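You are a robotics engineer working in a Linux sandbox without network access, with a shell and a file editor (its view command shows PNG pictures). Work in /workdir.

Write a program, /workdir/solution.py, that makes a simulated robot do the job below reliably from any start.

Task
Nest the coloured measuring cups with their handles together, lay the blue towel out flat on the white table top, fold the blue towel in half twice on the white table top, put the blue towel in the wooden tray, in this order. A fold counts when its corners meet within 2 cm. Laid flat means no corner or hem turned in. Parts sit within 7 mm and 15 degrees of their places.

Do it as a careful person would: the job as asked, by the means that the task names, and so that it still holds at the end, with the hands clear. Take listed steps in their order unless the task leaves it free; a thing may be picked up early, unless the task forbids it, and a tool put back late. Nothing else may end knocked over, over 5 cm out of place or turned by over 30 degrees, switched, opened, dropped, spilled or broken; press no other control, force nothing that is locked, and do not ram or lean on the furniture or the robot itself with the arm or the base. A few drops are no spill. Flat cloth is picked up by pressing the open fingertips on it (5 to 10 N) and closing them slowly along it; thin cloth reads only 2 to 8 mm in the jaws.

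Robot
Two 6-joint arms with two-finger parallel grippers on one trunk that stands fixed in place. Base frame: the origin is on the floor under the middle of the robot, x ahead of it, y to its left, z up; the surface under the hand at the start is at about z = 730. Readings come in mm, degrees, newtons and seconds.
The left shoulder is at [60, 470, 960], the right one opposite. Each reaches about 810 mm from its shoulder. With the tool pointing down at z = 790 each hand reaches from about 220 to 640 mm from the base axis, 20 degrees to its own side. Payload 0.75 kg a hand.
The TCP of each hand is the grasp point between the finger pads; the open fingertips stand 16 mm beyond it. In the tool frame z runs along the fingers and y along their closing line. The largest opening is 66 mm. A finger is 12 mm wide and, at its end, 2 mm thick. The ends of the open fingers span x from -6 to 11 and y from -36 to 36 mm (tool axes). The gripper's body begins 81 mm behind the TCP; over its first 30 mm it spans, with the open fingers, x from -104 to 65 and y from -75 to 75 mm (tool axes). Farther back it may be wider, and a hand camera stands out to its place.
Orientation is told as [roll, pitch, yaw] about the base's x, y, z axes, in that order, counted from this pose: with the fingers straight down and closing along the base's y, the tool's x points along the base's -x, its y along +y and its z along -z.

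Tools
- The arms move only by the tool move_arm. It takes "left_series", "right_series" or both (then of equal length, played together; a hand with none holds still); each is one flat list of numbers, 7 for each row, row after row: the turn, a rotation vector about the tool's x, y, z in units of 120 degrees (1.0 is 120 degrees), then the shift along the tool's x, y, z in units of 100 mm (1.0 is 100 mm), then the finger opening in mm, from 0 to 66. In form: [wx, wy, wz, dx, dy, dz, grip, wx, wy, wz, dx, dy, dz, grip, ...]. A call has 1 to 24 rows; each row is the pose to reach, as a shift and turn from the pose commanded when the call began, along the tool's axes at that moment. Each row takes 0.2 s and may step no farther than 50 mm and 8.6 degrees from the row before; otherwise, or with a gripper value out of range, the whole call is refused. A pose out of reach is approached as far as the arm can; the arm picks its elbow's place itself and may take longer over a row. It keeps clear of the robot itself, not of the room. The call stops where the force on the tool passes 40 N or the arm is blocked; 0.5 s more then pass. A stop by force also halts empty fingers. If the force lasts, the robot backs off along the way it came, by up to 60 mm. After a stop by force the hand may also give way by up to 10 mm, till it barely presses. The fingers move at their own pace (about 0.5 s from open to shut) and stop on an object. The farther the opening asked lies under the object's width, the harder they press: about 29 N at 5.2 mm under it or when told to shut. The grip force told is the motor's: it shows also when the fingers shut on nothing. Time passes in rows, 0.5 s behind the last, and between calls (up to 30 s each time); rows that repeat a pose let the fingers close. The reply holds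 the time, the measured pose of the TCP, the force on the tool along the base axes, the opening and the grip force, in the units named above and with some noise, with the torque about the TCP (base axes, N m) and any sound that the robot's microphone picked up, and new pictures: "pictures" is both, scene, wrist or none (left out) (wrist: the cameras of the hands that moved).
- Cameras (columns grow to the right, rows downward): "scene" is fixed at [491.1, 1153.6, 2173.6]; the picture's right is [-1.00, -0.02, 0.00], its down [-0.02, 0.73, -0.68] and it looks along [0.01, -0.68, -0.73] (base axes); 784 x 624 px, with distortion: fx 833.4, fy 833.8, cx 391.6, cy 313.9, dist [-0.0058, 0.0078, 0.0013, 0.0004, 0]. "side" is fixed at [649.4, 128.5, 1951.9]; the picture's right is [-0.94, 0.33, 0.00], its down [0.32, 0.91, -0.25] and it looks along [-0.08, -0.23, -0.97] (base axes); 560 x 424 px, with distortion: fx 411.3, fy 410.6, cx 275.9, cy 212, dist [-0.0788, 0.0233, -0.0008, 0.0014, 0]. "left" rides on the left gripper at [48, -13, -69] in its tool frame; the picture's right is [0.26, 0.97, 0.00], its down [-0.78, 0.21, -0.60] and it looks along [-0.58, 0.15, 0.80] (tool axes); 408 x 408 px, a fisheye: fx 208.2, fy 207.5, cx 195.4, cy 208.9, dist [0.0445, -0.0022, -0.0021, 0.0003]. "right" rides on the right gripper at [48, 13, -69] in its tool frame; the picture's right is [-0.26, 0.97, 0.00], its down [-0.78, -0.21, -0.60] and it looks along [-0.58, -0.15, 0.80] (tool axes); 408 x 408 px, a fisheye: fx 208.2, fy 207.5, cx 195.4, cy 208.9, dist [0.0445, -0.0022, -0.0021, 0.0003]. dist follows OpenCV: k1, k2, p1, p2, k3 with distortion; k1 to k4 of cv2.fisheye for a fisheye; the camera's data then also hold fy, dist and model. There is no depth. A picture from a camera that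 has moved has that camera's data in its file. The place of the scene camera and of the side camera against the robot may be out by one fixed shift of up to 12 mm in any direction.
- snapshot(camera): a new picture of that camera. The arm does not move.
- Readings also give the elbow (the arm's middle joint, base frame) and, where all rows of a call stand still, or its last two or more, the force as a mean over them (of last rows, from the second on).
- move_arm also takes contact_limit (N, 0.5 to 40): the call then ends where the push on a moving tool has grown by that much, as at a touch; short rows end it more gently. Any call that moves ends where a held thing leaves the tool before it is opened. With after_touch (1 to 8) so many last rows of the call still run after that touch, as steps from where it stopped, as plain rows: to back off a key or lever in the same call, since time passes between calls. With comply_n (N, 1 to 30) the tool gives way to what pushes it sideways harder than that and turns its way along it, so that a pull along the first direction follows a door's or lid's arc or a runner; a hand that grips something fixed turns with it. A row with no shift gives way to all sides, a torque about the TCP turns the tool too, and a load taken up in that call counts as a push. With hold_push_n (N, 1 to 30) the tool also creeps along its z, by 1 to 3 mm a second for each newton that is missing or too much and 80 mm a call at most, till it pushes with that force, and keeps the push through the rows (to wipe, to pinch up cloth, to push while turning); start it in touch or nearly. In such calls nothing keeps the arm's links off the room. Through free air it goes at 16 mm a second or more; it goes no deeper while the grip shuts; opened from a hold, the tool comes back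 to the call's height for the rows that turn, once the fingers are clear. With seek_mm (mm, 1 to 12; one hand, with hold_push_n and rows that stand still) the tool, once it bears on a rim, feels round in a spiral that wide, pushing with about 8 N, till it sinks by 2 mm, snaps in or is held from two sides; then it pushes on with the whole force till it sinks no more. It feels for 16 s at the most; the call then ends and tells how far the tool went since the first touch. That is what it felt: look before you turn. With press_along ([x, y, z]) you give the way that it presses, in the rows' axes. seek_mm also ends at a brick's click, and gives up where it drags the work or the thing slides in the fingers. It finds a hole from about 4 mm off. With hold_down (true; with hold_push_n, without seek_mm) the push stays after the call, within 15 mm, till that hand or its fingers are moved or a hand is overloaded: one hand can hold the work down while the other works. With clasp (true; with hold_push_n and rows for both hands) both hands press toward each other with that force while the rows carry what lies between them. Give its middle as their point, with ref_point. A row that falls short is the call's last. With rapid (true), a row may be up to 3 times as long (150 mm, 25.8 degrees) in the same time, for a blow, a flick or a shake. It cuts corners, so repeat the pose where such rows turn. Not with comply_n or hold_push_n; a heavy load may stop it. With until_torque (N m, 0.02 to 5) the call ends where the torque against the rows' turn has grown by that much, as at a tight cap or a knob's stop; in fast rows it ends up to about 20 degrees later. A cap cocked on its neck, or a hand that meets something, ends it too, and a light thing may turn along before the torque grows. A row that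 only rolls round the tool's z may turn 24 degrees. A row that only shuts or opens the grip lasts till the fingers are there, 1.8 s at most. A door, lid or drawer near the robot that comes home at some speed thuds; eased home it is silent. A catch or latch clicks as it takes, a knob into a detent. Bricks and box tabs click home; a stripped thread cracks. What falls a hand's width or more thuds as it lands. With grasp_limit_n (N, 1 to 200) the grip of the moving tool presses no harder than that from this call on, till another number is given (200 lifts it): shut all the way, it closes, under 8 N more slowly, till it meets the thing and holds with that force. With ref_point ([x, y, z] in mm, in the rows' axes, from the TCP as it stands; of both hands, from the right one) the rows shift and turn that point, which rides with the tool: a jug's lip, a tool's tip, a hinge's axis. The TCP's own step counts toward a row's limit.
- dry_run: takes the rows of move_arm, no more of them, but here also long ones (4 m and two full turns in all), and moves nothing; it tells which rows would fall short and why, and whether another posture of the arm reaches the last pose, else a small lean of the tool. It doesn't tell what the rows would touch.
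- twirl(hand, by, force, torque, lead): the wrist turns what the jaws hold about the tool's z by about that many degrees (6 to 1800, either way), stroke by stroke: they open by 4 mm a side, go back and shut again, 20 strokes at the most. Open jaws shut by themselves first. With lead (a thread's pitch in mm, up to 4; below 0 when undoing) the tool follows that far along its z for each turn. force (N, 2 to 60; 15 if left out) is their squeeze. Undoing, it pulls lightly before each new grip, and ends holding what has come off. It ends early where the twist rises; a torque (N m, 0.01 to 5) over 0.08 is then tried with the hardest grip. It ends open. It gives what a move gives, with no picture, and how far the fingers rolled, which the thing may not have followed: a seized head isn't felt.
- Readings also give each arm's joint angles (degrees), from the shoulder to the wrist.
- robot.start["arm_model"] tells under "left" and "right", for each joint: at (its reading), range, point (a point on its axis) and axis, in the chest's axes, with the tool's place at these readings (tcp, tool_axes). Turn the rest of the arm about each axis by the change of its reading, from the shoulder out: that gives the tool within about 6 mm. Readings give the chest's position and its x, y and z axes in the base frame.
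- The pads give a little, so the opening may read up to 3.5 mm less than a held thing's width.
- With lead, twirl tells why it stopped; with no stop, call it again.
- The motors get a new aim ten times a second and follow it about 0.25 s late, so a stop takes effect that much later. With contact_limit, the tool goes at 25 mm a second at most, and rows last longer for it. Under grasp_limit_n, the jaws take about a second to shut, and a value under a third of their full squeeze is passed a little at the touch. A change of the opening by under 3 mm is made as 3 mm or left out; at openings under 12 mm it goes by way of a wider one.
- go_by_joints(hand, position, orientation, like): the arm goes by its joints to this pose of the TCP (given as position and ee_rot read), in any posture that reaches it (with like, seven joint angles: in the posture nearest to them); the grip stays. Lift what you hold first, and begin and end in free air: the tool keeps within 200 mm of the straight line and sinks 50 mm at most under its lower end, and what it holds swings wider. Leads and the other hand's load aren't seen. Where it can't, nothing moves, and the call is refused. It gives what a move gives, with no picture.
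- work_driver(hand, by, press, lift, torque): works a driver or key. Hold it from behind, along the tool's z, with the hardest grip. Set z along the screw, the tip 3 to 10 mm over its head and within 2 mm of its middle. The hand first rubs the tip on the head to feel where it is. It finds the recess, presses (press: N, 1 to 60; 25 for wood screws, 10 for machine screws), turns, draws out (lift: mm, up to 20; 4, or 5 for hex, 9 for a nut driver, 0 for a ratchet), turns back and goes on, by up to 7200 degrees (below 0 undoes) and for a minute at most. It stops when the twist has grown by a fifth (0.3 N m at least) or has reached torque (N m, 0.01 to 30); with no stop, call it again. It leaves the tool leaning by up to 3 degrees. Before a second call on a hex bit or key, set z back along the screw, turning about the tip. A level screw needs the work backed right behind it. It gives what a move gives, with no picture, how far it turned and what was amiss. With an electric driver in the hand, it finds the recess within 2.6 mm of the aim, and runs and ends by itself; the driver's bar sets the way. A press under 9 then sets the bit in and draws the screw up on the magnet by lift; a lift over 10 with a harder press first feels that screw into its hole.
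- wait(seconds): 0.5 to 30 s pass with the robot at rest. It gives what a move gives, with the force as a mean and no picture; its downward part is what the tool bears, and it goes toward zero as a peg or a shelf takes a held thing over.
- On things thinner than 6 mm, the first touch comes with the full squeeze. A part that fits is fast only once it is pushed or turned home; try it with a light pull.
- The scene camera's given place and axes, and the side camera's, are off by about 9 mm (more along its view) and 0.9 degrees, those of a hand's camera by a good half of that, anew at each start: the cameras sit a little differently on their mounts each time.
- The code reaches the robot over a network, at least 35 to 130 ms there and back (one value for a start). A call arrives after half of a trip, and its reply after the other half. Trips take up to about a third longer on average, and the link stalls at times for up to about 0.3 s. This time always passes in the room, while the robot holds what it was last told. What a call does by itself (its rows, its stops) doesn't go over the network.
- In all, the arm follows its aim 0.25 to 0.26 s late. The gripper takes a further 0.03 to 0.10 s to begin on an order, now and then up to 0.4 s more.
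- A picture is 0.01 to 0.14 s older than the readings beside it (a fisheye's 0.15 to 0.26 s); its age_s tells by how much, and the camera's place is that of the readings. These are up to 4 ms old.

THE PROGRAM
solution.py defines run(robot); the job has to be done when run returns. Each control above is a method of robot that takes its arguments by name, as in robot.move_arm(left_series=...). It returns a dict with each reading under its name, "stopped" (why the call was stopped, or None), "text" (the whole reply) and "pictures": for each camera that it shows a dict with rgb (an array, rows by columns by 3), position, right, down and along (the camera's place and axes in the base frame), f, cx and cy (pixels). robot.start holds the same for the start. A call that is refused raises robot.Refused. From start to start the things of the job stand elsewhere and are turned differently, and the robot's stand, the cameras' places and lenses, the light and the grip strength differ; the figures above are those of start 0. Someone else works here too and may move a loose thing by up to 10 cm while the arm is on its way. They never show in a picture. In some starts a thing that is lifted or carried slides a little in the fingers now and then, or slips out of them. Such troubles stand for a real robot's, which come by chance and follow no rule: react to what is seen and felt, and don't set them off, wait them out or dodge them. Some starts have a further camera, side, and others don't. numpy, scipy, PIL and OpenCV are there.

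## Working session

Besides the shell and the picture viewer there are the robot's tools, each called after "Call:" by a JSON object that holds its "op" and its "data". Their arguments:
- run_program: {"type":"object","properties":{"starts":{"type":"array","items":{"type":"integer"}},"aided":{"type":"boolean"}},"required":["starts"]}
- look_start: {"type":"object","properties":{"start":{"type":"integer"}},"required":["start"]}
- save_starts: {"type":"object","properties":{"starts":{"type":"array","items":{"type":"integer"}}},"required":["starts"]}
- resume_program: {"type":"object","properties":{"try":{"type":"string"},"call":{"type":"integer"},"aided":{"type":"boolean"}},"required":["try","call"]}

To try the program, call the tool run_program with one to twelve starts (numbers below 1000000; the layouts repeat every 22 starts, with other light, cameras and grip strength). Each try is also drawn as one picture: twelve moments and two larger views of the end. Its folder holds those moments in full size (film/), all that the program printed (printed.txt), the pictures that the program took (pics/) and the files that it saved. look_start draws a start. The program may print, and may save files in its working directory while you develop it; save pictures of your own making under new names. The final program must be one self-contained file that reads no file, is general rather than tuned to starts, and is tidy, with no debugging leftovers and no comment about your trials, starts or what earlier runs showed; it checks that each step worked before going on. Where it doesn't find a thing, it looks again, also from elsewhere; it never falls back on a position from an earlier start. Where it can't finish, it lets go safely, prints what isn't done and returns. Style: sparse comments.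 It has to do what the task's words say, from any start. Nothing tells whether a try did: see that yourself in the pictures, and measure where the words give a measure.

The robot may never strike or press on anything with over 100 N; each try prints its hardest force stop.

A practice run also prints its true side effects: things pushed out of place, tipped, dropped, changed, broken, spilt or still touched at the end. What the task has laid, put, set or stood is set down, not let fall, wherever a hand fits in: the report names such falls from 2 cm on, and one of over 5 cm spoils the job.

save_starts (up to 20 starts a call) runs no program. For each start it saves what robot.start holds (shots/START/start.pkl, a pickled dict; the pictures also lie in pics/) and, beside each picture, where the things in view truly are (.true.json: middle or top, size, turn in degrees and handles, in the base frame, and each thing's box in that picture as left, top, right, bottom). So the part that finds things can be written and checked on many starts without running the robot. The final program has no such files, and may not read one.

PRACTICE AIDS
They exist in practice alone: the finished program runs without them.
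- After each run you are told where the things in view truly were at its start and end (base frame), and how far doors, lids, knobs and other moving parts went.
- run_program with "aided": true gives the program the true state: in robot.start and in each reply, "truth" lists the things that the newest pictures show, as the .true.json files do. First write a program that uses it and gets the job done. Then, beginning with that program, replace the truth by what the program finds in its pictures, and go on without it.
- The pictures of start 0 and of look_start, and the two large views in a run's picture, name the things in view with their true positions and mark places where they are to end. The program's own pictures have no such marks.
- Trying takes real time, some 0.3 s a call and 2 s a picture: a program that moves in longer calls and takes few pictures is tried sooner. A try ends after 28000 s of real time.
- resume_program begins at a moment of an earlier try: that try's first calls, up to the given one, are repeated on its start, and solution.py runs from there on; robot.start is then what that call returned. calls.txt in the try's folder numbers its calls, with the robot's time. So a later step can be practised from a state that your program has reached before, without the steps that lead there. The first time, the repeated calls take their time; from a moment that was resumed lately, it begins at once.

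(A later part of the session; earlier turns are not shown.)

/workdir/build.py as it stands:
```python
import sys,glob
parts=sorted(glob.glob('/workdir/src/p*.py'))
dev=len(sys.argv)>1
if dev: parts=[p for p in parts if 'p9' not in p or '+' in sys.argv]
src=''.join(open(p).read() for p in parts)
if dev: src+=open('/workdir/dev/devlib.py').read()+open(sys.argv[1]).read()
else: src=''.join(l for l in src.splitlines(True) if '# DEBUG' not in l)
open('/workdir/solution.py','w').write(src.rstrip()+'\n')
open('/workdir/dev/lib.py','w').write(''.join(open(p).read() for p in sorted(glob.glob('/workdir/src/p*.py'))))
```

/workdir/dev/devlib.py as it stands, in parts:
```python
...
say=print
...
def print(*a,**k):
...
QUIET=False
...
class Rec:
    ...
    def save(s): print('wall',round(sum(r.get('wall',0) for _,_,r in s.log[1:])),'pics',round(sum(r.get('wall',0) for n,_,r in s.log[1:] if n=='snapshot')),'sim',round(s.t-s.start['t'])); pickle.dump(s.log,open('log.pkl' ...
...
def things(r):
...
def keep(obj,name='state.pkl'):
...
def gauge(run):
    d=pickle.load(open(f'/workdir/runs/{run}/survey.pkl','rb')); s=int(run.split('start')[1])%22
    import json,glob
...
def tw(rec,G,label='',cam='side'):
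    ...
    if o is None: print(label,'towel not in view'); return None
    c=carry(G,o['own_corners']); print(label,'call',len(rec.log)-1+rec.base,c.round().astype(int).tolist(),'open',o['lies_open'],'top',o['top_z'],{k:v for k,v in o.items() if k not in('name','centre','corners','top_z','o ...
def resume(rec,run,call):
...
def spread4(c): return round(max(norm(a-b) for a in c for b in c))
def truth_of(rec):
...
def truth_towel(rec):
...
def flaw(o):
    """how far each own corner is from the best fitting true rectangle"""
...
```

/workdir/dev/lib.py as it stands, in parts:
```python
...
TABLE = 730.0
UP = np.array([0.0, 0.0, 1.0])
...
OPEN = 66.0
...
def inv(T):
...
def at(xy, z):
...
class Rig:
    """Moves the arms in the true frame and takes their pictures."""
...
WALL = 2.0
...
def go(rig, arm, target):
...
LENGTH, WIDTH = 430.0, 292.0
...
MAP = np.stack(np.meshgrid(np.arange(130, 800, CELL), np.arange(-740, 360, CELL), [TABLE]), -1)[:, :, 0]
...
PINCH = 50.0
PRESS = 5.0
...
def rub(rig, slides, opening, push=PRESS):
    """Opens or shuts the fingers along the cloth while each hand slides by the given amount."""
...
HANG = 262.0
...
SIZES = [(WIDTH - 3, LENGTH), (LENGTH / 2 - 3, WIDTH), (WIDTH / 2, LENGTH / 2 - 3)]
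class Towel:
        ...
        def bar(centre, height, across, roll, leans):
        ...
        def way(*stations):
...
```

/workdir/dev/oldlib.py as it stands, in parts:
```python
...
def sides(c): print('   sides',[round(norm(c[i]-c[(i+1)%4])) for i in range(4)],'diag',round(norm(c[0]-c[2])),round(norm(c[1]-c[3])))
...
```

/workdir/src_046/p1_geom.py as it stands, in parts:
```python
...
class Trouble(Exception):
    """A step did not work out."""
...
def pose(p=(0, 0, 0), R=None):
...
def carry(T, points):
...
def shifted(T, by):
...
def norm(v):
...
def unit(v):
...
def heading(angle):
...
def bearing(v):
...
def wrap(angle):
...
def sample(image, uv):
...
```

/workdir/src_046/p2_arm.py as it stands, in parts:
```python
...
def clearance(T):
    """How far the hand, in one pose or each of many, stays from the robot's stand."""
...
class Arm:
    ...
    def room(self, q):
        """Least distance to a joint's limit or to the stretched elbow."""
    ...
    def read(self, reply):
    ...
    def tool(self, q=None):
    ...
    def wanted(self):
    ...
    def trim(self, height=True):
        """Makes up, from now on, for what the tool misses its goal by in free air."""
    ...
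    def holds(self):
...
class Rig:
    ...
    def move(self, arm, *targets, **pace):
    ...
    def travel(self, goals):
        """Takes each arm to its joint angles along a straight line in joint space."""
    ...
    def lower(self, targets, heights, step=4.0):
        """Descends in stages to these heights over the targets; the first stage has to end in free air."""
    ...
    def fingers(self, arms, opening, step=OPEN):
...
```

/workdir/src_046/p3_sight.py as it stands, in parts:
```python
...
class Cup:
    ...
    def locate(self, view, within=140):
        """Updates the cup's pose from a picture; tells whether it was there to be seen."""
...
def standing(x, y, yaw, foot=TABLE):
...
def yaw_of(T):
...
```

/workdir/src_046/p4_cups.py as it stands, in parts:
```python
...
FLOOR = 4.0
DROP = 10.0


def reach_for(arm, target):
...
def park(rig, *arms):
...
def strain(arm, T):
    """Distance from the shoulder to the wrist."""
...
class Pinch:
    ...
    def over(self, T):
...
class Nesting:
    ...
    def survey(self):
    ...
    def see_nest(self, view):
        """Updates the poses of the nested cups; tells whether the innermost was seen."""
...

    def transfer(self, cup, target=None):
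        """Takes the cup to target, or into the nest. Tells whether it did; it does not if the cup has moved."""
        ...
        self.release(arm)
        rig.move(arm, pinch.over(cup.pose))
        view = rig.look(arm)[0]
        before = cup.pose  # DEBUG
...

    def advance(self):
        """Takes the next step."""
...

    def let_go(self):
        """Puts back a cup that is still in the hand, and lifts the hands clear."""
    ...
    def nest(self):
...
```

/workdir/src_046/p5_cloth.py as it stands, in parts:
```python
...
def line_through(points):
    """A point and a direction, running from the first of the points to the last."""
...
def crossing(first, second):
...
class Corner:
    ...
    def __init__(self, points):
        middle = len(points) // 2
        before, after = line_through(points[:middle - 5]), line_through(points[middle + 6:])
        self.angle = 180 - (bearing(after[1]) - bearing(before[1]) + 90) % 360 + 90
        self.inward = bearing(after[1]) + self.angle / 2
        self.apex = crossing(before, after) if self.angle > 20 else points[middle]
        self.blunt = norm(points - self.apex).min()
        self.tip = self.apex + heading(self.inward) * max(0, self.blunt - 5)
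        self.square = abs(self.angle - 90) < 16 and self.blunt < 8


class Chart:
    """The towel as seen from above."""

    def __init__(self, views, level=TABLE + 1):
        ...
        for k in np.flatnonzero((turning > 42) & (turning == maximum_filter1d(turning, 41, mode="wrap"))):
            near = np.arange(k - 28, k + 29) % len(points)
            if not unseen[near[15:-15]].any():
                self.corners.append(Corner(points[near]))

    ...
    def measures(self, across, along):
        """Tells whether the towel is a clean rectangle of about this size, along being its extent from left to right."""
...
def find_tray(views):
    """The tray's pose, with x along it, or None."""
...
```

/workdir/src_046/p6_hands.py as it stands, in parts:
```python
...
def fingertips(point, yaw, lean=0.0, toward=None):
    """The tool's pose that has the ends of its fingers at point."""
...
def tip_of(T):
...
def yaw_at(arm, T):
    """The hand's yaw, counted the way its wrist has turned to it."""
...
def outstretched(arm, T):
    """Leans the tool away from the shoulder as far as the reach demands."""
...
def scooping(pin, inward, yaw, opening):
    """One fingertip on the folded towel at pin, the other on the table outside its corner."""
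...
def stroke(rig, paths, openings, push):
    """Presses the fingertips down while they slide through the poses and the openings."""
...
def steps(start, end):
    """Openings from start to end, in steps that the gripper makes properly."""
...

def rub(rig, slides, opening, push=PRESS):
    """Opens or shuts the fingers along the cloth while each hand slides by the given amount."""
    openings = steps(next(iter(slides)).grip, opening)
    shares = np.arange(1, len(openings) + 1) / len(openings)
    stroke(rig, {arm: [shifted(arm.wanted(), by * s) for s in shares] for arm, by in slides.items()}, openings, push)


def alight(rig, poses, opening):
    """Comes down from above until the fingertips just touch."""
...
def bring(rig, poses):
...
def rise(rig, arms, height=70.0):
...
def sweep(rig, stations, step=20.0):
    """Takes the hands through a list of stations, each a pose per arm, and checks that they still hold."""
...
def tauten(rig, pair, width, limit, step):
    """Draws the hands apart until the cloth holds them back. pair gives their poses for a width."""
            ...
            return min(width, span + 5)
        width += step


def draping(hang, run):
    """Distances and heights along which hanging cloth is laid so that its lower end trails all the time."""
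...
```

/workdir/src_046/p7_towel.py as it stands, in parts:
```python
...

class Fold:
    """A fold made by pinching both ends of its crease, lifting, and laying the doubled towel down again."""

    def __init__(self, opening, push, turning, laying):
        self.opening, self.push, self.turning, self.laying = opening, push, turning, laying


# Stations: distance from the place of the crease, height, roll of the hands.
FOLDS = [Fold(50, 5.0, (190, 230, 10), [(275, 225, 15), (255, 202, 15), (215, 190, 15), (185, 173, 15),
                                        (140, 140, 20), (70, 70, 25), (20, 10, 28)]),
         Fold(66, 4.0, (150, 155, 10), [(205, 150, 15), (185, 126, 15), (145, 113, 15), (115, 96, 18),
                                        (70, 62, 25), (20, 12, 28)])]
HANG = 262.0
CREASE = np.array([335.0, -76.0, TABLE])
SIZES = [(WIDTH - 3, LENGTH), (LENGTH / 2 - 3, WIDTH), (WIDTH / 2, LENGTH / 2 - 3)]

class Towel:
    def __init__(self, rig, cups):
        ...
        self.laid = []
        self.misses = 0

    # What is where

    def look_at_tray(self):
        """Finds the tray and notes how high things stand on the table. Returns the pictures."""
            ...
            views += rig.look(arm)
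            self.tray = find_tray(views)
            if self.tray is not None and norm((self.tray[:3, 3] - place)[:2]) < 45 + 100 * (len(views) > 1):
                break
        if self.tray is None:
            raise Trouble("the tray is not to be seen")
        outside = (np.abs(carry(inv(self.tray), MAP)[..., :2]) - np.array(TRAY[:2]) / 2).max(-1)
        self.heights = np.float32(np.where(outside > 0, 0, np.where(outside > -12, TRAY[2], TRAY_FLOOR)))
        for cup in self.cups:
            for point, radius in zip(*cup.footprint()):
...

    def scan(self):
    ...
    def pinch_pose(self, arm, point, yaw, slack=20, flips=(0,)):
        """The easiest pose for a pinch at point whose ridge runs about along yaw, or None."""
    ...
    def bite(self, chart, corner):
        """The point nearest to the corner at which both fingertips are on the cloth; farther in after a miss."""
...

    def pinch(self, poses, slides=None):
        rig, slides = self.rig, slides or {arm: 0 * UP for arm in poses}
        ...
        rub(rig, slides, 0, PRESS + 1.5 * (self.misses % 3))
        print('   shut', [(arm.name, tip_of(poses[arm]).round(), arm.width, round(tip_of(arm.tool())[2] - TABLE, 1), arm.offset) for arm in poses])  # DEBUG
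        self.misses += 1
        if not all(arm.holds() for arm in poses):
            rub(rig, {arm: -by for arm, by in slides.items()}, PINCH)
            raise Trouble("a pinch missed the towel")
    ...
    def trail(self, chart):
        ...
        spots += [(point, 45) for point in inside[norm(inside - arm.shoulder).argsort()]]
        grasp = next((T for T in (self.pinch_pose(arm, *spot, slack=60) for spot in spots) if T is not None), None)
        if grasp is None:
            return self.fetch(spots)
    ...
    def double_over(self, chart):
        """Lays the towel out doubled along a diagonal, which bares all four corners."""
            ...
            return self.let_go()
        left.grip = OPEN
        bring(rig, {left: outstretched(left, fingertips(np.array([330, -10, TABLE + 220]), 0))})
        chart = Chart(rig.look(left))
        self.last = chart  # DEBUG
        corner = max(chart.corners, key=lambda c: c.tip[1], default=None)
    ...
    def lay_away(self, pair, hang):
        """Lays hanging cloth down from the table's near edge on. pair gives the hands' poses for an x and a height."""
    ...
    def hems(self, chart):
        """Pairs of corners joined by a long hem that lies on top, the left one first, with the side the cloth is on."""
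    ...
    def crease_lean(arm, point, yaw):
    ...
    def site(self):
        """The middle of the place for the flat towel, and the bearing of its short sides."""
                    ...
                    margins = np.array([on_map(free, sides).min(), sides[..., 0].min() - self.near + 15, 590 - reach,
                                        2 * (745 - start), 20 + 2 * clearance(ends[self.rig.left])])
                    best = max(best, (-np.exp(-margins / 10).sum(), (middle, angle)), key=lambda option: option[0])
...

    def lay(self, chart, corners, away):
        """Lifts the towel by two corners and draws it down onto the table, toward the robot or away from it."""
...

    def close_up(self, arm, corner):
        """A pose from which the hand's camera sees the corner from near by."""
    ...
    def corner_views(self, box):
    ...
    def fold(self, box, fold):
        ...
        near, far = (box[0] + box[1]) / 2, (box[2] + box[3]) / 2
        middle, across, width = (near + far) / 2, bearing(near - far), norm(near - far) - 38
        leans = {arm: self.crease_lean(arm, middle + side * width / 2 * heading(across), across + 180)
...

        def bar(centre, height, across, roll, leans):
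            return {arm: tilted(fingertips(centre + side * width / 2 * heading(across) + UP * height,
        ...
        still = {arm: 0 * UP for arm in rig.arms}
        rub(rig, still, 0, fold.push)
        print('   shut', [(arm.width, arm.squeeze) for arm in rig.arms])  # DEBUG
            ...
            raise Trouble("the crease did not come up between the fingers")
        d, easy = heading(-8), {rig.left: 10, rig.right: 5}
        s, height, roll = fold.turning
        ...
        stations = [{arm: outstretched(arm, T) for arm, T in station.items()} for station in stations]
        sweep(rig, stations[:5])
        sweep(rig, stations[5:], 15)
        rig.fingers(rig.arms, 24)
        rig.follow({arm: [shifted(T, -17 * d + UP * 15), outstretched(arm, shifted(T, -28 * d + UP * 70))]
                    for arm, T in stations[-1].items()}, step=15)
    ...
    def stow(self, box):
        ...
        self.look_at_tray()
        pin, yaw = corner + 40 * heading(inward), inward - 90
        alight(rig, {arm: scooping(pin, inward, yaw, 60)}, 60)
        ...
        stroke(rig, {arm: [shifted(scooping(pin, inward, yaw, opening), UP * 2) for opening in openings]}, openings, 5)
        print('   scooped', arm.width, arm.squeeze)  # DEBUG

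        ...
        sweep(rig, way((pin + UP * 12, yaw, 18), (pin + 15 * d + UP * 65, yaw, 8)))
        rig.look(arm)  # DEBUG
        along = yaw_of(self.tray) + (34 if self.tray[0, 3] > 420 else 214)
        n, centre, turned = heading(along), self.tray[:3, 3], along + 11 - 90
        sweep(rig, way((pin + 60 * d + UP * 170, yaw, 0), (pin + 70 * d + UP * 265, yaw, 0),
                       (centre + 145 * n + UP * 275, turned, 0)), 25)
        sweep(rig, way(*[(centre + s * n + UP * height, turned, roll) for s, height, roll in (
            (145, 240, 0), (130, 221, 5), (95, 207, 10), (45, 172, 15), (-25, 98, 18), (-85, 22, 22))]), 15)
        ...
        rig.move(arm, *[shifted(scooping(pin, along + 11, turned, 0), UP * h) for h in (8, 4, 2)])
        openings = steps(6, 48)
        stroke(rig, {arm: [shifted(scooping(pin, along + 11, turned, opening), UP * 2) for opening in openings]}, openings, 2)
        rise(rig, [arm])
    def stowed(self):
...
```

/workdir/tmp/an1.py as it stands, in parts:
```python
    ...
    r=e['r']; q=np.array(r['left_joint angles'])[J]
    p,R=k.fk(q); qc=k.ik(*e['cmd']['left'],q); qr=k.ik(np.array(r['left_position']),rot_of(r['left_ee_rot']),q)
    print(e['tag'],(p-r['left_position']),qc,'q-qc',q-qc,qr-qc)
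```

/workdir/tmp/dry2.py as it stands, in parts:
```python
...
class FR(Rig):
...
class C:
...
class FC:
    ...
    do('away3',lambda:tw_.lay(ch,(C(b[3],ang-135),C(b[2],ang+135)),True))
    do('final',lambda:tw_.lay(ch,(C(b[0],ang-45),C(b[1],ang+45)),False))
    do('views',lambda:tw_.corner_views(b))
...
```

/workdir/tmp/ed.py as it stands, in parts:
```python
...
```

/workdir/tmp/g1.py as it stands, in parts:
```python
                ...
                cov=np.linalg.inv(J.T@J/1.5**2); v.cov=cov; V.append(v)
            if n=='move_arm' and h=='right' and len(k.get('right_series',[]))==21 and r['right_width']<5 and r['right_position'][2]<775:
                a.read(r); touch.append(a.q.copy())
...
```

```bash
cd /workdir && for s in 0 1 2 3 4 5 6 7 10 13 16 17; do grep -B3 -E "^## !" runs/046_start$s/dbg.txt | grep -vE "^(--|   hem)" | cut -c1-60 | tr '\n' ';' | sed 's/  */ /g; s/## !\([^;]*\);/!!\1\n/g' | grep -vE "pinch missed|is out of|not to be seen" | cut -c1-210; done
```

```text
 lay away [400. -49. 730.] 0 327 [-104, 131]; span 317 5.4 -2.4 2.1;STOP stopped in row 1 (right hand): the held thing left the ;!!s now the measured one 420 598 open 0.11 top 1087.0 side
 span 393 5.7 -10.3 7.5; span 411 9.1 -12.0 10.5;STOP stopped in row 3 (right hand): the held thing left the ;!!s now the measured one 512 772 open 0.18 top 1043.0 side
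 span 358 5.5 -8.3 6.1; span 367 9.0 -9.0 7.4;STOP stopped in row 6 (left hand): the held thing left the t;!!s now the measured one 503 753 open 0.94 top 755.0 sides
 span 390 6.0 -9.5 5.4; span 408 9.4 -11.2 8.6;STOP stopped in row 3 (left hand): the held thing left the t;!!s now the measured one 457 676 open 0.21 top 1049.0 side
 span 358 1.2 4.9 5.4; span 367 4.6 -8.9 6.5; span 376 10.7 -9.6 6.5;!!the towel slipped 540 784 open 0.93 top 750.0 sides (423
 trailed [281.1 -84. 730. ] 95 1 -45; shut [('left', array([ 305., -108., 732.]), 1.5, np.floa;STOP stopped in row 4 (left hand): the held thing left the t;!!s now the measured one 387 609 open 0.31 top 860.0 s
## 0.38 381 549 open 0.4 top 778.0 sides (225, 55, 313, 64) ; shut [('right', array([360., -75., 730.]), 1.2, np.float6;!!the towel slipped 389 570 open 0.39 top 775.0 sides (224
 shut [('left', array([338., 88., 730.]), 3.1, np.float64;STOP stopped in row 4 (left hand): the held thing left the t;!!s now the measured one 617 940 open 0.84 top 815.0 sides
 span 364 2.2 -10.2 5.6; span 373 8.6 3.4 7.0;STOP stopped in row 4 (left hand): the held thing left the t;!!s now the measured one 517 767 open 0.16 top 1057.0 side
```

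```bash
cd /workdir && cat > tmp/e47.py <<'E'
exec(open('/workdir/tmp/ed.py').read())
between(p5,'        middle = len(points) // 2\n','\n\nclass Chart','''        middle = len(points) // 2
        for start, end, missing in ((13, 36, 15), (6, 28, 8)):
            before = line_through(points[middle - end:middle - start + 1])
            after = line_through(points[middle + start:middle + end + 1])
            self.angle = 180 - (bearing(after[1]) - bearing(before[1]) + 90) % 360 + 90
            self.inward = bearing(after[1]) + self.angle / 2
            self.apex = crossing(before, after) if self.angle > 20 else points[middle]
            self.blunt = norm(points - self.apex).min()
            self.tip = self.apex + heading(self.inward) * max(0, self.blunt - 5)
            self.square = abs(self.angle - 90) < 14 and self.blunt < missing
            if self.square:
                break
''')
sub(p5,'''near = np.arange(k - 28, k + 29) % len(points)
            if not unseen[near[15:-15]].any():''','''near = np.arange(k - 36, k + 37) % len(points)
            if not unseen[near[23:-23]].any():''')
# pinch
between(p7,'    def pinch(self, poses','        print(\'   shut\'','''    def pinch(self, poses, slides=None, opening=PINCH):
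        rig, slides = self.rig, slides or {arm: 0 * UP for arm in poses}
        alight(rig, poses, opening)
        rub(rig, slides, 0, PRESS + 1.5 * (self.misses % 3))
''')
sub(p7,'for arm, by in slides.items()}, PINCH)','for arm, by in slides.items()}, opening)')
sub(p7,'''        grasp = next((T for T in (self.pinch_pose(arm, *spot, slack=60) for spot in spots) if T is not None), None)
''','''        spots = [(point, yaw + self.twist()) for point, yaw in spots[self.misses // 2:] + spots]
        grasp = next((T for T in (self.pinch_pose(arm, *spot, slack=60) for spot in spots) if T is not None), None)
''')
sub(p7,'''    def pinch(self, poses''','''    def twist(self):
        return (0, 35, -35, 70)[self.misses % 4]

    def pinch(self, poses''')
between(p7,'        left.grip = OPEN\n','        self.last = chart','''        left.grip, views = OPEN, []
        for place in ((330, -10), (400, -70)):
            bring(rig, {left: outstretched(left, fingertips(at(place, TABLE + 220), 0))})
            views += rig.look(left)
        chart = Chart(views)
''')
sub(p7,'''                                        2 * (745 - start), 20 + 2 * clearance(ends[self.rig.left])])''','''                                        2 * (745 - start), 20 + 2 * clearance(ends[self.rig.left]), -45 - y])''')
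between(p7,'    def lay(self','    def close_up','''    def hem_grips(self, corners):
        """Pinches by two square corners that raise one ridge along the hem between them, or None."""
        hem, poses = bearing(corners[1].tip - corners[0].tip), {}
        opening, margin = self.style
        for (arm, side), corner in zip(self.sides.items(), corners):
            twist = math.copysign(45, wrap(hem + 90 - 90 * side - corner.inward))
            point = corner.apex + 13 * heading(corner.inward + twist) + (margin - 3 + opening / 2) * heading(corner.inward - twist)
            poses[arm] = self.pinch_pose(arm, point, corner.inward + twist, 0) if corner.square else None
            if poses[arm] is None:
                return None
        return poses

    def corner_grips(self, chart, corners, away):
        """Pinches that raise a ridge into each corner, and the slides that keep the hem between them from stretching."""
        hem, poses, slides = corners[1].tip - corners[0].tip, {}, {}
        for (arm, side), corner in zip(self.sides.items(), corners):
            poses[arm] = self.pinch_pose(arm, self.bite(chart, corner), corner.inward, 30 if away else 10, (0, 180) if away else (0,))
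            if poses[arm] is None:
                return None, None
            askew = abs(wrap(corner.inward - bearing(side * hem)))
            slides[arm] = heading(corner.inward) * min(22, askew / 2)
        return poses, slides

    def lay(self, chart, corners, away):
        """Lifts the towel by two corners and draws it down onto the table, toward the robot or away from it."""
        rig = self.rig
        hem, square = corners[1].tip - corners[0].tip, all(corner.square for corner in corners)
        poses, slides = self.hem_grips(corners) if self.style else None, None
        ridge = poses is not None
        if not ridge:
            poses, slides = self.corner_grips(chart, corners, away)
        if poses is None:
            return False
        opening, margin = self.style if ridge else (PINCH, 0)
        hang = WIDTH - opening - margin if ridge else HANG
        self.used = away, self.style if ridge else None, self.pull  # DEBUG
        self.pinch(poses, slides, opening)
        middle, angle = (np.array([400, self.middle, TABLE]), 0) if away else self.site()
        d, n = heading(angle), heading(angle + 90)
        slack = min(max(LENGTH - 7 - norm(hem), 0), 50 if square else 10)
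        width = norm(tip_of(rig.left.wanted()) - tip_of(rig.right.wanted())) + slack
        yaws = {arm: side * np.clip(side * (yaw_at(arm, poses[arm]) + wrap(angle - 90 - bearing(hem))), -170, 70)
                for arm, side in self.sides.items()}
        print('   lay', self.used, middle, angle, round(width), [round(y) for y in yaws.values()])  # DEBUG

        def pair(s, height, width):
            return {arm: outstretched(arm, fingertips(middle + s * d + side * width / 2 * n + UP * height, yaws[arm]))
                    for arm, side in self.sides.items()}

        self.laid.append(away)
        sweep(rig, [pair(-30, 200, width - 10)], 30)
        width = tauten(rig, lambda width: pair(0 if away else 60, 320, width), width - 6, width + (self.pull if square else 30), 9)
        if away:
            self.lay_away(lambda x, height: pair(x - middle[0], height, width), hang)
            return True
        start = next(s for s in range(290, 0, -10) if norm((middle + s * d + width / 2 * n - rig.left.shoulder)[:2]) < 740)
        end = WIDTH / 2 - hang - margin if ridge else -105
        sweep(rig, [pair(start, 1.2 * hang, width)], 30)
        rig.note(rig.robot.wait(seconds=0.7))
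        probe(rig, 'hanging', 'scene')  # DEBUG
        sweep(rig, [pair(start - s, height, width) for s, height in draping(hang, start - end)])
        for arm in rig.arms:
            arm.trim()
        if ridge:
            sweep(rig, [pair(end, margin + 4, width), pair(end + margin, 3, width)], 6)
            probe(rig, 'landed', 'left')  # DEBUG
            rub(rig, {arm: -(opening / 2 + 4 + margin) * d for arm in rig.arms}, min(opening + 8, OPEN), 4)
        else:
            sweep(rig, [pair(-103, 12, width), pair(-105, 3, width)], 6)
            rub(rig, {arm: -25 * heading(yaws[arm]) for arm in rig.arms}, 55, 4)
        rise(rig, rig.arms)
        return True

    def spread(self, chart):
        """Takes one step toward a flat towel. Corners that hung free in one lay are clean for the next."""
        laid, options = self.laid, []
        if len(laid) < 7 and chart.area > 0.5 * LENGTH * WIDTH:
            for score, corners, near in self.hems(chart):
                square = all(corner.square for corner in corners)
                if laid:
                    score += square + (1.5 * near if laid[-1] else 0.5 * (not near))
                options.append((score, corners, not (laid and near and square and laid[-2:] != [False] * 2)))
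        for _, corners, away in sorted(options, key=lambda option: -option[0]):
            if self.lay(chart, corners, away):
                return
        self.laid = []
        self.double_over(chart)

''')
sub(p6,'''        width += step
''','''        width = min(width + step, limit)
''')
between(p7,'class Fold:','HANG = ','''class Fold:
    """A fold made by pinching both ends of its crease, lifting, and laying the doubled towel down again."""

    def __init__(self, opening, push, shift, insets, turning, laying):
        self.opening, self.push, self.shift, self.insets = opening, push, shift, insets
        self.turning, self.laying = turning, laying
        self.slow, self.test = 1, False  # DEBUG


# Stations: distance from the place of the crease, height, roll of the hands.
FOLDS = [Fold(50, 5.0, 3, (19, 19), (190, 230, 10), [(275, 225, 15), (255, 202, 15), (215, 190, 15), (185, 173, 15),
                                                     (140, 140, 20), (70, 70, 25), (20, 10, 28)]),
         Fold(66, 4.0, 2, (19, 19), (150, 155, 10), [(205, 150, 15), (185, 126, 15), (145, 113, 15), (115, 96, 18),
                                                     (70, 62, 25), (20, 12, 28)])]
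''')
between(p7,'        middle, across, width = (near + far)','        def bar(','''        across = bearing(near - far)
        near, far = near - fold.insets[0] * heading(across), far + fold.insets[1] * heading(across)
        middle, width = (near + far) / 2 + fold.shift * heading(across + 90), norm(near - far)
        leans = {arm: self.crease_lean(arm, middle + side * width / 2 * heading(across), across + 180)
                 for arm, side in self.sides.items()}
        leans[rig.left] = max(leans[rig.left], leans[rig.right] - 6)

''')
between(p7,'        rub(rig, still, 0, fold.push)','        d, easy =','''        probe(rig, 'touch', 'right')  # DEBUG
        rub(rig, still, 0, fold.push, fold.slow)
        print('   shut', [(arm.width, arm.squeeze) for arm in rig.arms])  # DEBUG
        probe(rig, 'shut', 'left', 'right')  # DEBUG
        if fold.test or not all(arm.holds() and arm.width < 8 for arm in rig.arms):
            rub(rig, still, fold.opening, fold.push)
            rise(rig, rig.arms)
            raise Trouble("the crease did not come up between the fingers")
''')
sub(p7,'''        sweep(rig, stations[:5])
''','''        sweep(rig, stations[:2])
        probe(rig, 'lifted', 'left', 'right')  # DEBUG
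        sweep(rig, stations[2:5])
        probe(rig, 'hanging', 'scene')  # DEBUG
''')
sub(p7,'''        rig.fingers(rig.arms, 24)
''','''        probe(rig, 'landed', 'scene')  # DEBUG
        rig.fingers(rig.arms, 24)
''')
sub(p6,'''def rub(rig, slides, opening, push=PRESS):''','''def rub(rig, slides, opening, push=PRESS, slow=1):''')
sub(p6,'''    openings = steps(next(iter(slides)).grip, opening)
''','''    openings = np.repeat(steps(next(iter(slides)).grip, opening), slow)
''')
between(p7,'        pin, yaw = corner + 40','        print(\'   scooped\'','''        pin, yaw = corner + self.scoop[0] * heading(inward), inward - 90
        alight(rig, {arm: scooping(pin, inward, yaw, OPEN)}, OPEN)
        probe(rig, 'touch', 'right')  # DEBUG
        openings = steps(OPEN, 0)
        stroke(rig, {arm: [shifted(scooping(pin, inward, yaw, opening), UP * 2) for opening in openings]}, openings, self.scoop[1])
        probe(rig, 'shut', 'right')  # DEBUG
''')
sub(p7,'''        rig.look(arm)  # DEBUG
''','''        probe(rig, 'lifted', 'right')  # DEBUG
''')
sub(p7,'''        sweep(rig, way(*[(centre''','''        probe(rig, 'hanging', 'scene')  # DEBUG
        sweep(rig, way(*[(centre''')
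sub(p7,'''        openings = steps(6, 48)
''','''        probe(rig, 'landed', 'right')  # DEBUG
        openings = steps(6, self.scoop[0] + 8)
''')
sub(p7,'''        self.misses = 0

    # What''','''        self.misses = 0
        self.style, self.pull, self.scoop = (50, 6), 6, (48, 5)

    # What''')
between(p7,'            self.tray = find_tray(views)','        outside = (np.abs(carry(inv(self.tray), MAP)','''            tray = find_tray(views)
            if tray is not None:
                self.tray = tray
                if norm((tray[:3, 3] - place)[:2]) < 45 + 100 * (len(views) > 1):
                    break
        if self.tray is None:
            raise Trouble("the tray is not to be seen")
''')
# cups: adjusting
sub(p4,'''    def transfer(self, cup, target=None):''','''    def poise(self, arm, point, yaw):
        """Brings the fingertips down to point, closing across yaw; returns the tool's pose there, or None."""
        for lean in (0, 12, -12, 24, -24):
            for flip in (0, 180):
                T = fingertips(point, yaw + flip, lean)
                q = reach_for(arm, shifted(T, UP * 60))
                if q is not None and strain(arm, T) < 578 and arm.room(q) > 4 and q[4] > 12 and clearance(T) > 0:
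                    self.rig.travel({arm: q})
                    self.rig.move(arm, shifted(T, UP * 40))
                    self.rig.lower({arm: T}, [24, 13, 0], step=6.5)
                    return T
        return None

    def adjust(self, arm, cup):
        """Nudges the innermost cup if its handle or its middle is off. Tells whether it did."""
        rig, red = self.rig, self.cups[0]
        yaw, off = yaw_of(red.pose), at((cup.pose - red.pose)[:2, 3], 0)
        rim = at(cup.pose[:2, 3], cup.foot + cup.height - 6)
        if abs(wrap(yaw_of(cup.pose) - yaw)) > ASKEW:
            arm.grip = OPEN
            T = self.poise(arm, rim + (cup.radius + 38) * heading(yaw), yaw)
            if T is not None:
                rig.fingers([arm], 25, 5)
                rig.fingers([arm], 40)
        elif norm(off) > ASIDE:
            arm.grip = 0
            T = self.poise(arm, rim, bearing(off) + 90)
            if T is not None:
                rig.move(arm, shifted(T, -unit(off) * (cup.radius - WALL - 3) - off), T, step=3)
        else:
            return False
        rig.move(arm, shifted(arm.wanted(), UP * 40), step=15)
        arm.grip = OPEN
        return T is not None

    def transfer(self, cup, target=None):''')
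between(p4,'        rig.move(arm, pinch.over(cup.pose))\n','    def advance','''        for retries in (2, 1, 0):
            go(rig, arm, pinch.over(cup.pose))
            view = rig.look(arm)[0]
            before = cup.pose  # DEBUG
            if not (self.see_nest(view) if cup.nested else cup.locate(view)):
                self.astray = cup
                raise Trouble(f"the {cup.name} cup is not where it was put")
            print('  placed', cup.pose[:3, 3] - before[:3, 3], round(wrap(yaw_of(cup.pose) - yaw_of(self.cups[0].pose)), 1), round(norm((cup.pose - self.cups[0].pose)[:2, 3]), 1), len(rig.robot.log) - 1)  # DEBUG
            if not (cup.nested and retries and self.adjust(arm, cup)):
                return True

''')
sub(p4,'DROP = 10.0\n','DROP = 10.0\nASKEW, ASIDE = 9.0, 5.3\n')
E
python3 tmp/e47.py && cat >> dev/devlib.py <<'E'
RES=[]
def probe(rig,label,*cams):
    rec=rig.robot
    if not hasattr(rec,'log'): return
    if cams!=('scene',): rig.note(rec.wait(seconds=0.5))
    for c in cams: rec.snapshot(camera=c)
    note(rec,label,w=[a.width for a in rig.arms],sq=[a.squeeze for a in rig.arms],tips=[tip_of(a.tool()) for a in rig.arms])
def note(rec,label,**k):
    o=None
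    for n,kw,r in rec.log[::-1]:
        if n!='snapshot' or o is not None: break
        o=next((x for x in things(r) if 'towel' in x['name']),None)
    RES.append(dict(label=label,call=len(rec.log)-1,t=rec.t,o=o,**k))
E
cat > dev/e1.py <<'E'

import random, traceback
ASKEW,ASIDE=5,3.5
def pairs(o):
    c=np.array(o['own_corners']); return round(norm(c[0]-c[1])),round(norm(c[2]-c[3]))
def run(robot):
    global QUIET; QUIET=True
    rec=Rec(robot); rec.limit=LIMIT; out=[]; R=random.Random(int(abs(robot.start['left_position'][0]*977+robot.start['right_position'][1]*131)*10))
    def mark(s,show=True): show and out.append(s); print('##',s,len(rec.log)-1,round(rec.t),truth_of(rec))
    try:
        rig=Rig(rec); rec.rig=rig; N=Nesting(rig); N.survey(); keep(N,'survey.pkl')
        N.nest(); park(rig,*rig.arms); keep(N); mark(f'N{round(rec.t)}/{len(N.failed)}')
        T=Towel(rig,N.cups); T.look_at_tray()
        STY=[None,(50,6),(40,17),(32,5)]; order=R.sample(STY,4); finals=0; state=0; tests=5; views=0; T.used=None; crashes=0; tries=0
        while True:
            try:
                chart=T.scan(); o=truth_towel(rec)
                if not chart.found: chart=T.stowed()[1]; o=truth_towel(rec)
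                share=chart.area/LENGTH/WIDTH; used,T.used=T.used,None
                note(rec,'scan',share=share,used=used,state=state,laid=list(T.laid))
                if chart.whole: chart.measures(*SIZES[state])
                if state==0:
                    f=flaw(o); final=used is not None and not used[0]; finals+=final
                    mark(('' if used is None else 'A' if used[0] else 'F')+('' if not used else str(STY.index(used[1])))+(f":{f.max()}" if final else ''))
                    if final and share>0.88 and chart.whole and views<4: views+=1; T.corner_views(chart.box); note(rec,'closeups',flaw=f)
                    if final and chart.whole and f.max()<=9 and o['lies_open']>=0.97 and finals>=4:
                        F=FOLDS[0]; F.shift=R.choice([2,5,7]); note(rec,'fold1',shift=F.shift,box=chart.box); state=1; tries=0; T.laid=[]; T.fold(chart.box,F)
                        continue
                    if final and finals<4 and f[:2].max()<=9: T.laid=[True]
                    T.style=order[finals] if finals<4 else R.choice(STY); T.pull=R.choice([3,10]); T.spread(chart)
                elif state==1:
                    mark(f'h{max(pairs(o))}',tries==0); tries+=1
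                    if not chart.whole or abs(share-0.49)>0.1 or tries>9: state=0; continue
                    F=FOLDS[1]; F.opening,F.push,F.slow,F.insets=R.choice([44,66]),R.choice([2.5,5,9]),R.choice([1,2]),(R.choice([12,24]),R.choice([-3,4,19,32]))
                    F.test=tests>0; tests-=1
                    note(rec,'fold2',opening=F.opening,push=F.push,slow=F.slow,insets=F.insets,test=F.test,box=chart.box); T.fold(chart.box,F); state=2
                else:
                    mark(f"q{spread4(np.array(o['own_corners']))}"); state=0
                    if chart.whole and abs(share-0.25)<0.07:
                        T.scoop=R.choice([40,50]),R.choice([3,6]); note(rec,'stow',scoop=T.scoop,box=chart.box); T.stow(chart.box)
                        ok=T.stowed()[0]; note(rec,'stowed',ok=ok); mark(f"s{spread4(np.array(truth_towel(rec)['own_corners']))}{'+' if ok else '-'}")
            except Trouble as e:
                note(rec,'trouble',e=str(e)); T.used=None
                if not (state==1 and 'crease' in str(e)): mark('!'+str(e)[-9:])
                try: T.let_go()
                except Trouble as e: mark('!!'+str(e)[-9:])
            except Exception as e:
                print(traceback.format_exc()); mark('CRASH '+repr(e)[:40]); crashes+=1; state=0
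                if crashes>3: break
                T.let_go()
    except (Trouble,Timeout) as e: mark('END '+str(e))
    finally: rec.save(); pickle.dump(RES,open('res.pkl','wb')); say(' '.join(out))
LIMIT=1750
E
python3 build.py dev/e1.py && python3 - <<'E'
s=open('/workdir/tmp/dry2.py').read()
s=s.replace("""    do('final',lambda:tw_.lay(ch,(C(b[0],ang-45),C(b[1],ang+45)),False))""","""    for st in (None,(50,6),(40,17),(32,5)):
        tw_.style=st; do('final',lambda:(tw_.lay(ch,(C(b[0],ang-45),C(b[1],ang+45)),False),tw_.used))""").replace("True))\n    for st","True) and tw_.used)\n    for st")
open('/workdir/tmp/dry2.py','w').write(s)
E
python3 tmp/dry2.py 2>&1 | grep -E "==|!|TROUBLE|final|away3|Error|line" | cut -c1-170 | head -70
```

```text
== 255 300 (555, -499, -3) mid -106.0 site [440. -80. 730.] -4
   away3 (True, None, 6) 31
   final (True, (False, None, 6)) 32
   final (True, (False, (50, 6), 6)) 33
   final (True, (False, (40, 17), 6)) 33
   final (True, (False, (32, 5), 6)) 33
     ! stow right tip [ 476. -550.  747.] wrist [ 411. -609.  943.] q [-23.  31. 113.  48.  31. -14.] step 9 touch True
     ! stow right tip [ 482. -552.  744.] wrist [ 415. -610.  939.] q [-23.  32. 112.  49.  30. -15.] step 13 touch True
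     ! stow right tip [ 462. -567.  763.] wrist [ 440. -582.  976.] q [-18.  29. 109.  12.  37.  22.] step 4 touch True
== 205 350 (493, -441, 8) mid -49.0 site [450. -70. 730.] 0
   away3 (True, None, 6) 31
   final (True, (False, None, 6)) 33
   final (True, (False, (50, 6), 6)) 33
   final (True, (False, (40, 17), 6)) 33
   final (True, (False, (32, 5), 6)) 33
     ! stow right tip [ 425. -506.  747.] wrist [ 373. -576.  943.] q [-20.  26. 124.  53.  30. -29.] step 9 touch True
     ! stow right tip [ 431. -508.  743.] wrist [ 377. -577.  939.] q [-20.  28. 123.  55.  29. -30.] step 14 touch True
     ! stow right tip [ 413. -526.  760.] wrist [ 396. -545.  973.] q [-14.  23. 121.  14.  32.  12.] step 4 touch True
== 205 350 (370, -454, 5) mid -54.0 site [430. -75. 730.] -4
   away3 (True, (50, 6), 6) 29
     ! final left tip [ 694.   86. 1057.] wrist [ 520.  191. 1128.] q [ 30.  40.  55.   3.  12. -15.] step 8 touch False
     ! final left tip [ 693.   87. 1031.] wrist [ 521.  190. 1108.] q [ 30.  40.  57.   3.  11. -15.] step 7 touch False
   final (True, (False, None, 6)) 33
   final (True, (False, (50, 6), 6)) 34
   final (True, (False, (40, 17), 6)) 33
   final (True, (False, (32, 5), 6)) 33
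     ! stow right tip [ 449. -392.  750.] wrist [ 499. -324.  947.] q [  17.   41.   91.  -10.   67. -117.] step 4 touch True
     ! stow right tip [ 450. -391.  743.] wrist [ 499. -324.  940.] q [  17.   42.   91.  -10.   66. -117.] step 6 touch True
     ! stow right tip [ 471. -370.  768.] wrist [ 474. -354.  982.] q [  14.   32.  101.   -1.   49. -125.] step 3 touch True
== 255 250 (458, -545, 1) mid -140.0 site [ 440. -100.  730.] -4
     ! away1 left tip [507.  85. 731.] wrist [518. 123. 942.] q [ 36.  62.  50.  13.  64. 108.] step 0 touch True
     ! away2 left tip [565.  49. 760.] wrist [488. 114. 950.] q [39. 56. 59.  3. 35. -2.] step 5 touch True
     ! away2 left tip [565.  49. 760.] wrist [488. 114. 950.] q [39. 56. 59.  3. 35. -2.] step 0 touch True
   away3 False 0
   final (True, (False, None, 6)) 32
   final (True, (False, (50, 6), 6)) 33
   final (True, (False, (40, 17), 6)) 33
   final (True, (False, (32, 5), 6)) 32
     ! stow right tip [ 382. -601.  747.] wrist [ 322. -664.  943.] q [-38.  26. 125.  50.  33. -36.] step 8 touch True
     ! stow right tip [ 388. -605.  743.] wrist [ 325. -667.  939.] q [-38.  27. 124.  51.  33. -37.] step 12 touch True
     ! stow right tip [ 368. -620.  759.] wrist [ 349. -636.  972.] q [-31.  22. 124.  15.  32.   1.] step 4 touch True
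== 205 300 (369, -524, -6) mid -115.0 site [420. -85. 730.] -8
   away3 (True, None, 6) 32
     ! final left tip [ 675.   60. 1057.] wrist [ 506.  172. 1128.] q [ 33.  39.  56.   3.  11. -17.] step 9 touch False
   final (True, (False, None, 6)) 32
   final (True, (False, (50, 6), 6)) 33
   final (True, (False, (40, 17), 6)) 33
     ! final right tip [ 261. -266.  738.] wrist [ 258. -267.  953.] q [ 44.  19. 135.   5.  23. -40.] step 1 touch False
     ! final right tip [ 261. -266.  748.] wrist [ 258. -267.  963.] q [ 44.  17. 135.   4.  25. -40.] step 5 touch False
   final (True, (False, (32, 5), 6)) 33
     ! stow right tip [ 458. -478.  750.] wrist [ 521. -421.  947.] q [   5.   41.   91.  -10.   67. -118.] step 4 touch True
     ! stow right tip [ 459. -478.  743.] wrist [ 521. -421.  940.] q [   5.   42.   91.  -11.   66. -118.] step 6 touch True
     ! stow right tip [ 484. -462.  768.] wrist [ 490. -446.  982.] q [   2.   32.  100.   -1.   49. -126.] step 3 touch True
== 205 350 (431, -449, 11) mid -45.0 site [450. -70. 730.] 0
   away3 (True, None, 6) 31
   final (True, (False, None, 6)) 33
   final (True, (False, (50, 6), 6)) 33
   final (True, (False, (40, 17), 6)) 33
   final (True, (False, (32, 5), 6)) 33
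     ! stow right tip [ 366. -517.  747.] wrist [ 318. -590.  943.] q [-26.  22. 134.  57.  30. -43.] step 10 touch True
     ! stow right tip [ 373. -521.  742.] wrist [ 322. -592.  938.] q [-26.  23. 133.  58.  29. -44.] step 13 touch True
     ! stow right tip [ 355. -538.  757.] wrist [ 340. -557.  970.] q [-19.  18. 133.  17.  27.   2.] step 5 touch True
```

```bash
cd /workdir && cat > tmp/e47b.py <<'E'
exec(open('/workdir/tmp/ed.py').read())
sub(p4,'(cup.radius - WALL - 3) - off','(cup.radius - WALL - 4.5) - off')
sub(p7,'''        n, centre, turned = heading(along), self.tray[:3, 3], along + 11 - 90
''','''        n, turned = heading(along), along + 11 - 90
        centre = self.tray[:3, 3] + (self.scoop[0] - 33) * n
''')
E
python3 tmp/e47b.py; python3 build.py dev/e1.py; ls shots | tr '\n' ' '; cat > tmp/t9.py <<'E'
exec(open('/workdir/tmp/dry2.py').read().split('for near,edge')[0])
rig=FR(); N=Nesting(rig); rig.tw=type('X',(),dict(heights=None,tray=np.eye(4)*0-999,touches=lambda s,T:False))(); rig.label='adj'
for yaw in range(0,181,30):
  for pos in ((360,200),(540,280),(480,230)):
    for i,c in enumerate(N.cups): c.foot=TABLE+4*i; c.pose=standing(*pos,yaw,c.foot)
    c=N.cups[-1]; c.pose=standing(*pos,yaw+20,c.foot); a=N.adjust(rig.left,c); c.pose=standing(pos[0]+5,pos[1]-4,yaw,c.foot); b=N.adjust(rig.left,c)
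    print(int(a),int(b),end=' | ')
E
python3 tmp/t9.py; python3 tmp/dry2.py 2>&1 | grep -E "stow|TROUBLE|Error" | cut -c1-150 | head -20
```

```text
0 1 10 11 12 13 14 15 16 17 18 19 2 20 21 22 23 24 25 3 4 5 6 7 8 9 1 1
1 1
1 1
1 1
1 1
1 1
1 1
1 1
1 1
1 1
1 1
1 1
1 1
1 1
1 1
1 1
1 1
1 1
1 1
1 1
1 1
     ! stow right tip [ 489. -542.  748.] wrist [ 424. -601.  943.] q [-21.  32. 111.  47.  31. -11.] step 9 touch True
     ! stow right tip [ 495. -544.  744.] wrist [ 428. -602.  939.] q [-21.  33. 110.  48.  31. -12.] step 13 touch True
   stow None 38
     ! stow right tip [ 436. -496.  747.] wrist [ 384. -566.  943.] q [-18.  27. 123.  53.  30. -26.] step 10 touch True
     ! stow right tip [ 443. -498.  743.] wrist [ 388. -567.  939.] q [-18.  28. 122.  54.  29. -27.] step 14 touch True
   stow None 37
     ! stow right tip [ 437. -402.  750.] wrist [ 488. -334.  947.] q [  16.   39.   95.  -10.   65. -117.] step 4 touch True
     ! stow right tip [ 438. -401.  743.] wrist [ 488. -334.  940.] q [  16.   40.   95.  -10.   64. -117.] step 6 touch True
   stow None 38
     ! stow right tip [ 394. -593.  747.] wrist [ 334. -656.  943.] q [-35.  27. 124.  50.  33. -33.] step 8 touch True
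     ! stow right tip [ 400. -597.  743.] wrist [ 338. -658.  939.] q [-35.  28. 123.  51.  32. -35.] step 12 touch True
     ! stow right tip [ 380. -612.  760.] wrist [ 361. -627.  973.] q [-29.  22. 122.  15.  32.   4.] step 4 touch True
   stow None 38
     ! stow right tip [ 445. -486.  750.] wrist [ 508. -428.  947.] q [   4.   39.   95.  -11.   65. -118.] step 4 touch True
     ! stow right tip [ 446. -485.  743.] wrist [ 508. -428.  940.] q [   4.   40.   95.  -11.   64. -118.] step 6 touch True
   stow None 39
     ! stow right tip [ 377. -507.  747.] wrist [ 328. -579.  943.] q [-24.  23. 133.  57.  29. -40.] step 10 touch True
     ! stow right tip [ 383. -510.  742.] wrist [ 332. -581.  938.] q [-24.  24. 132.  59.  28. -42.] step 14 touch True
     ! stow right tip [ 365. -528.  757.] wrist [ 350. -547.  970.] q [-16.  18. 131.  16.  27.   5.] step 5 touch True
   stow None 37
```

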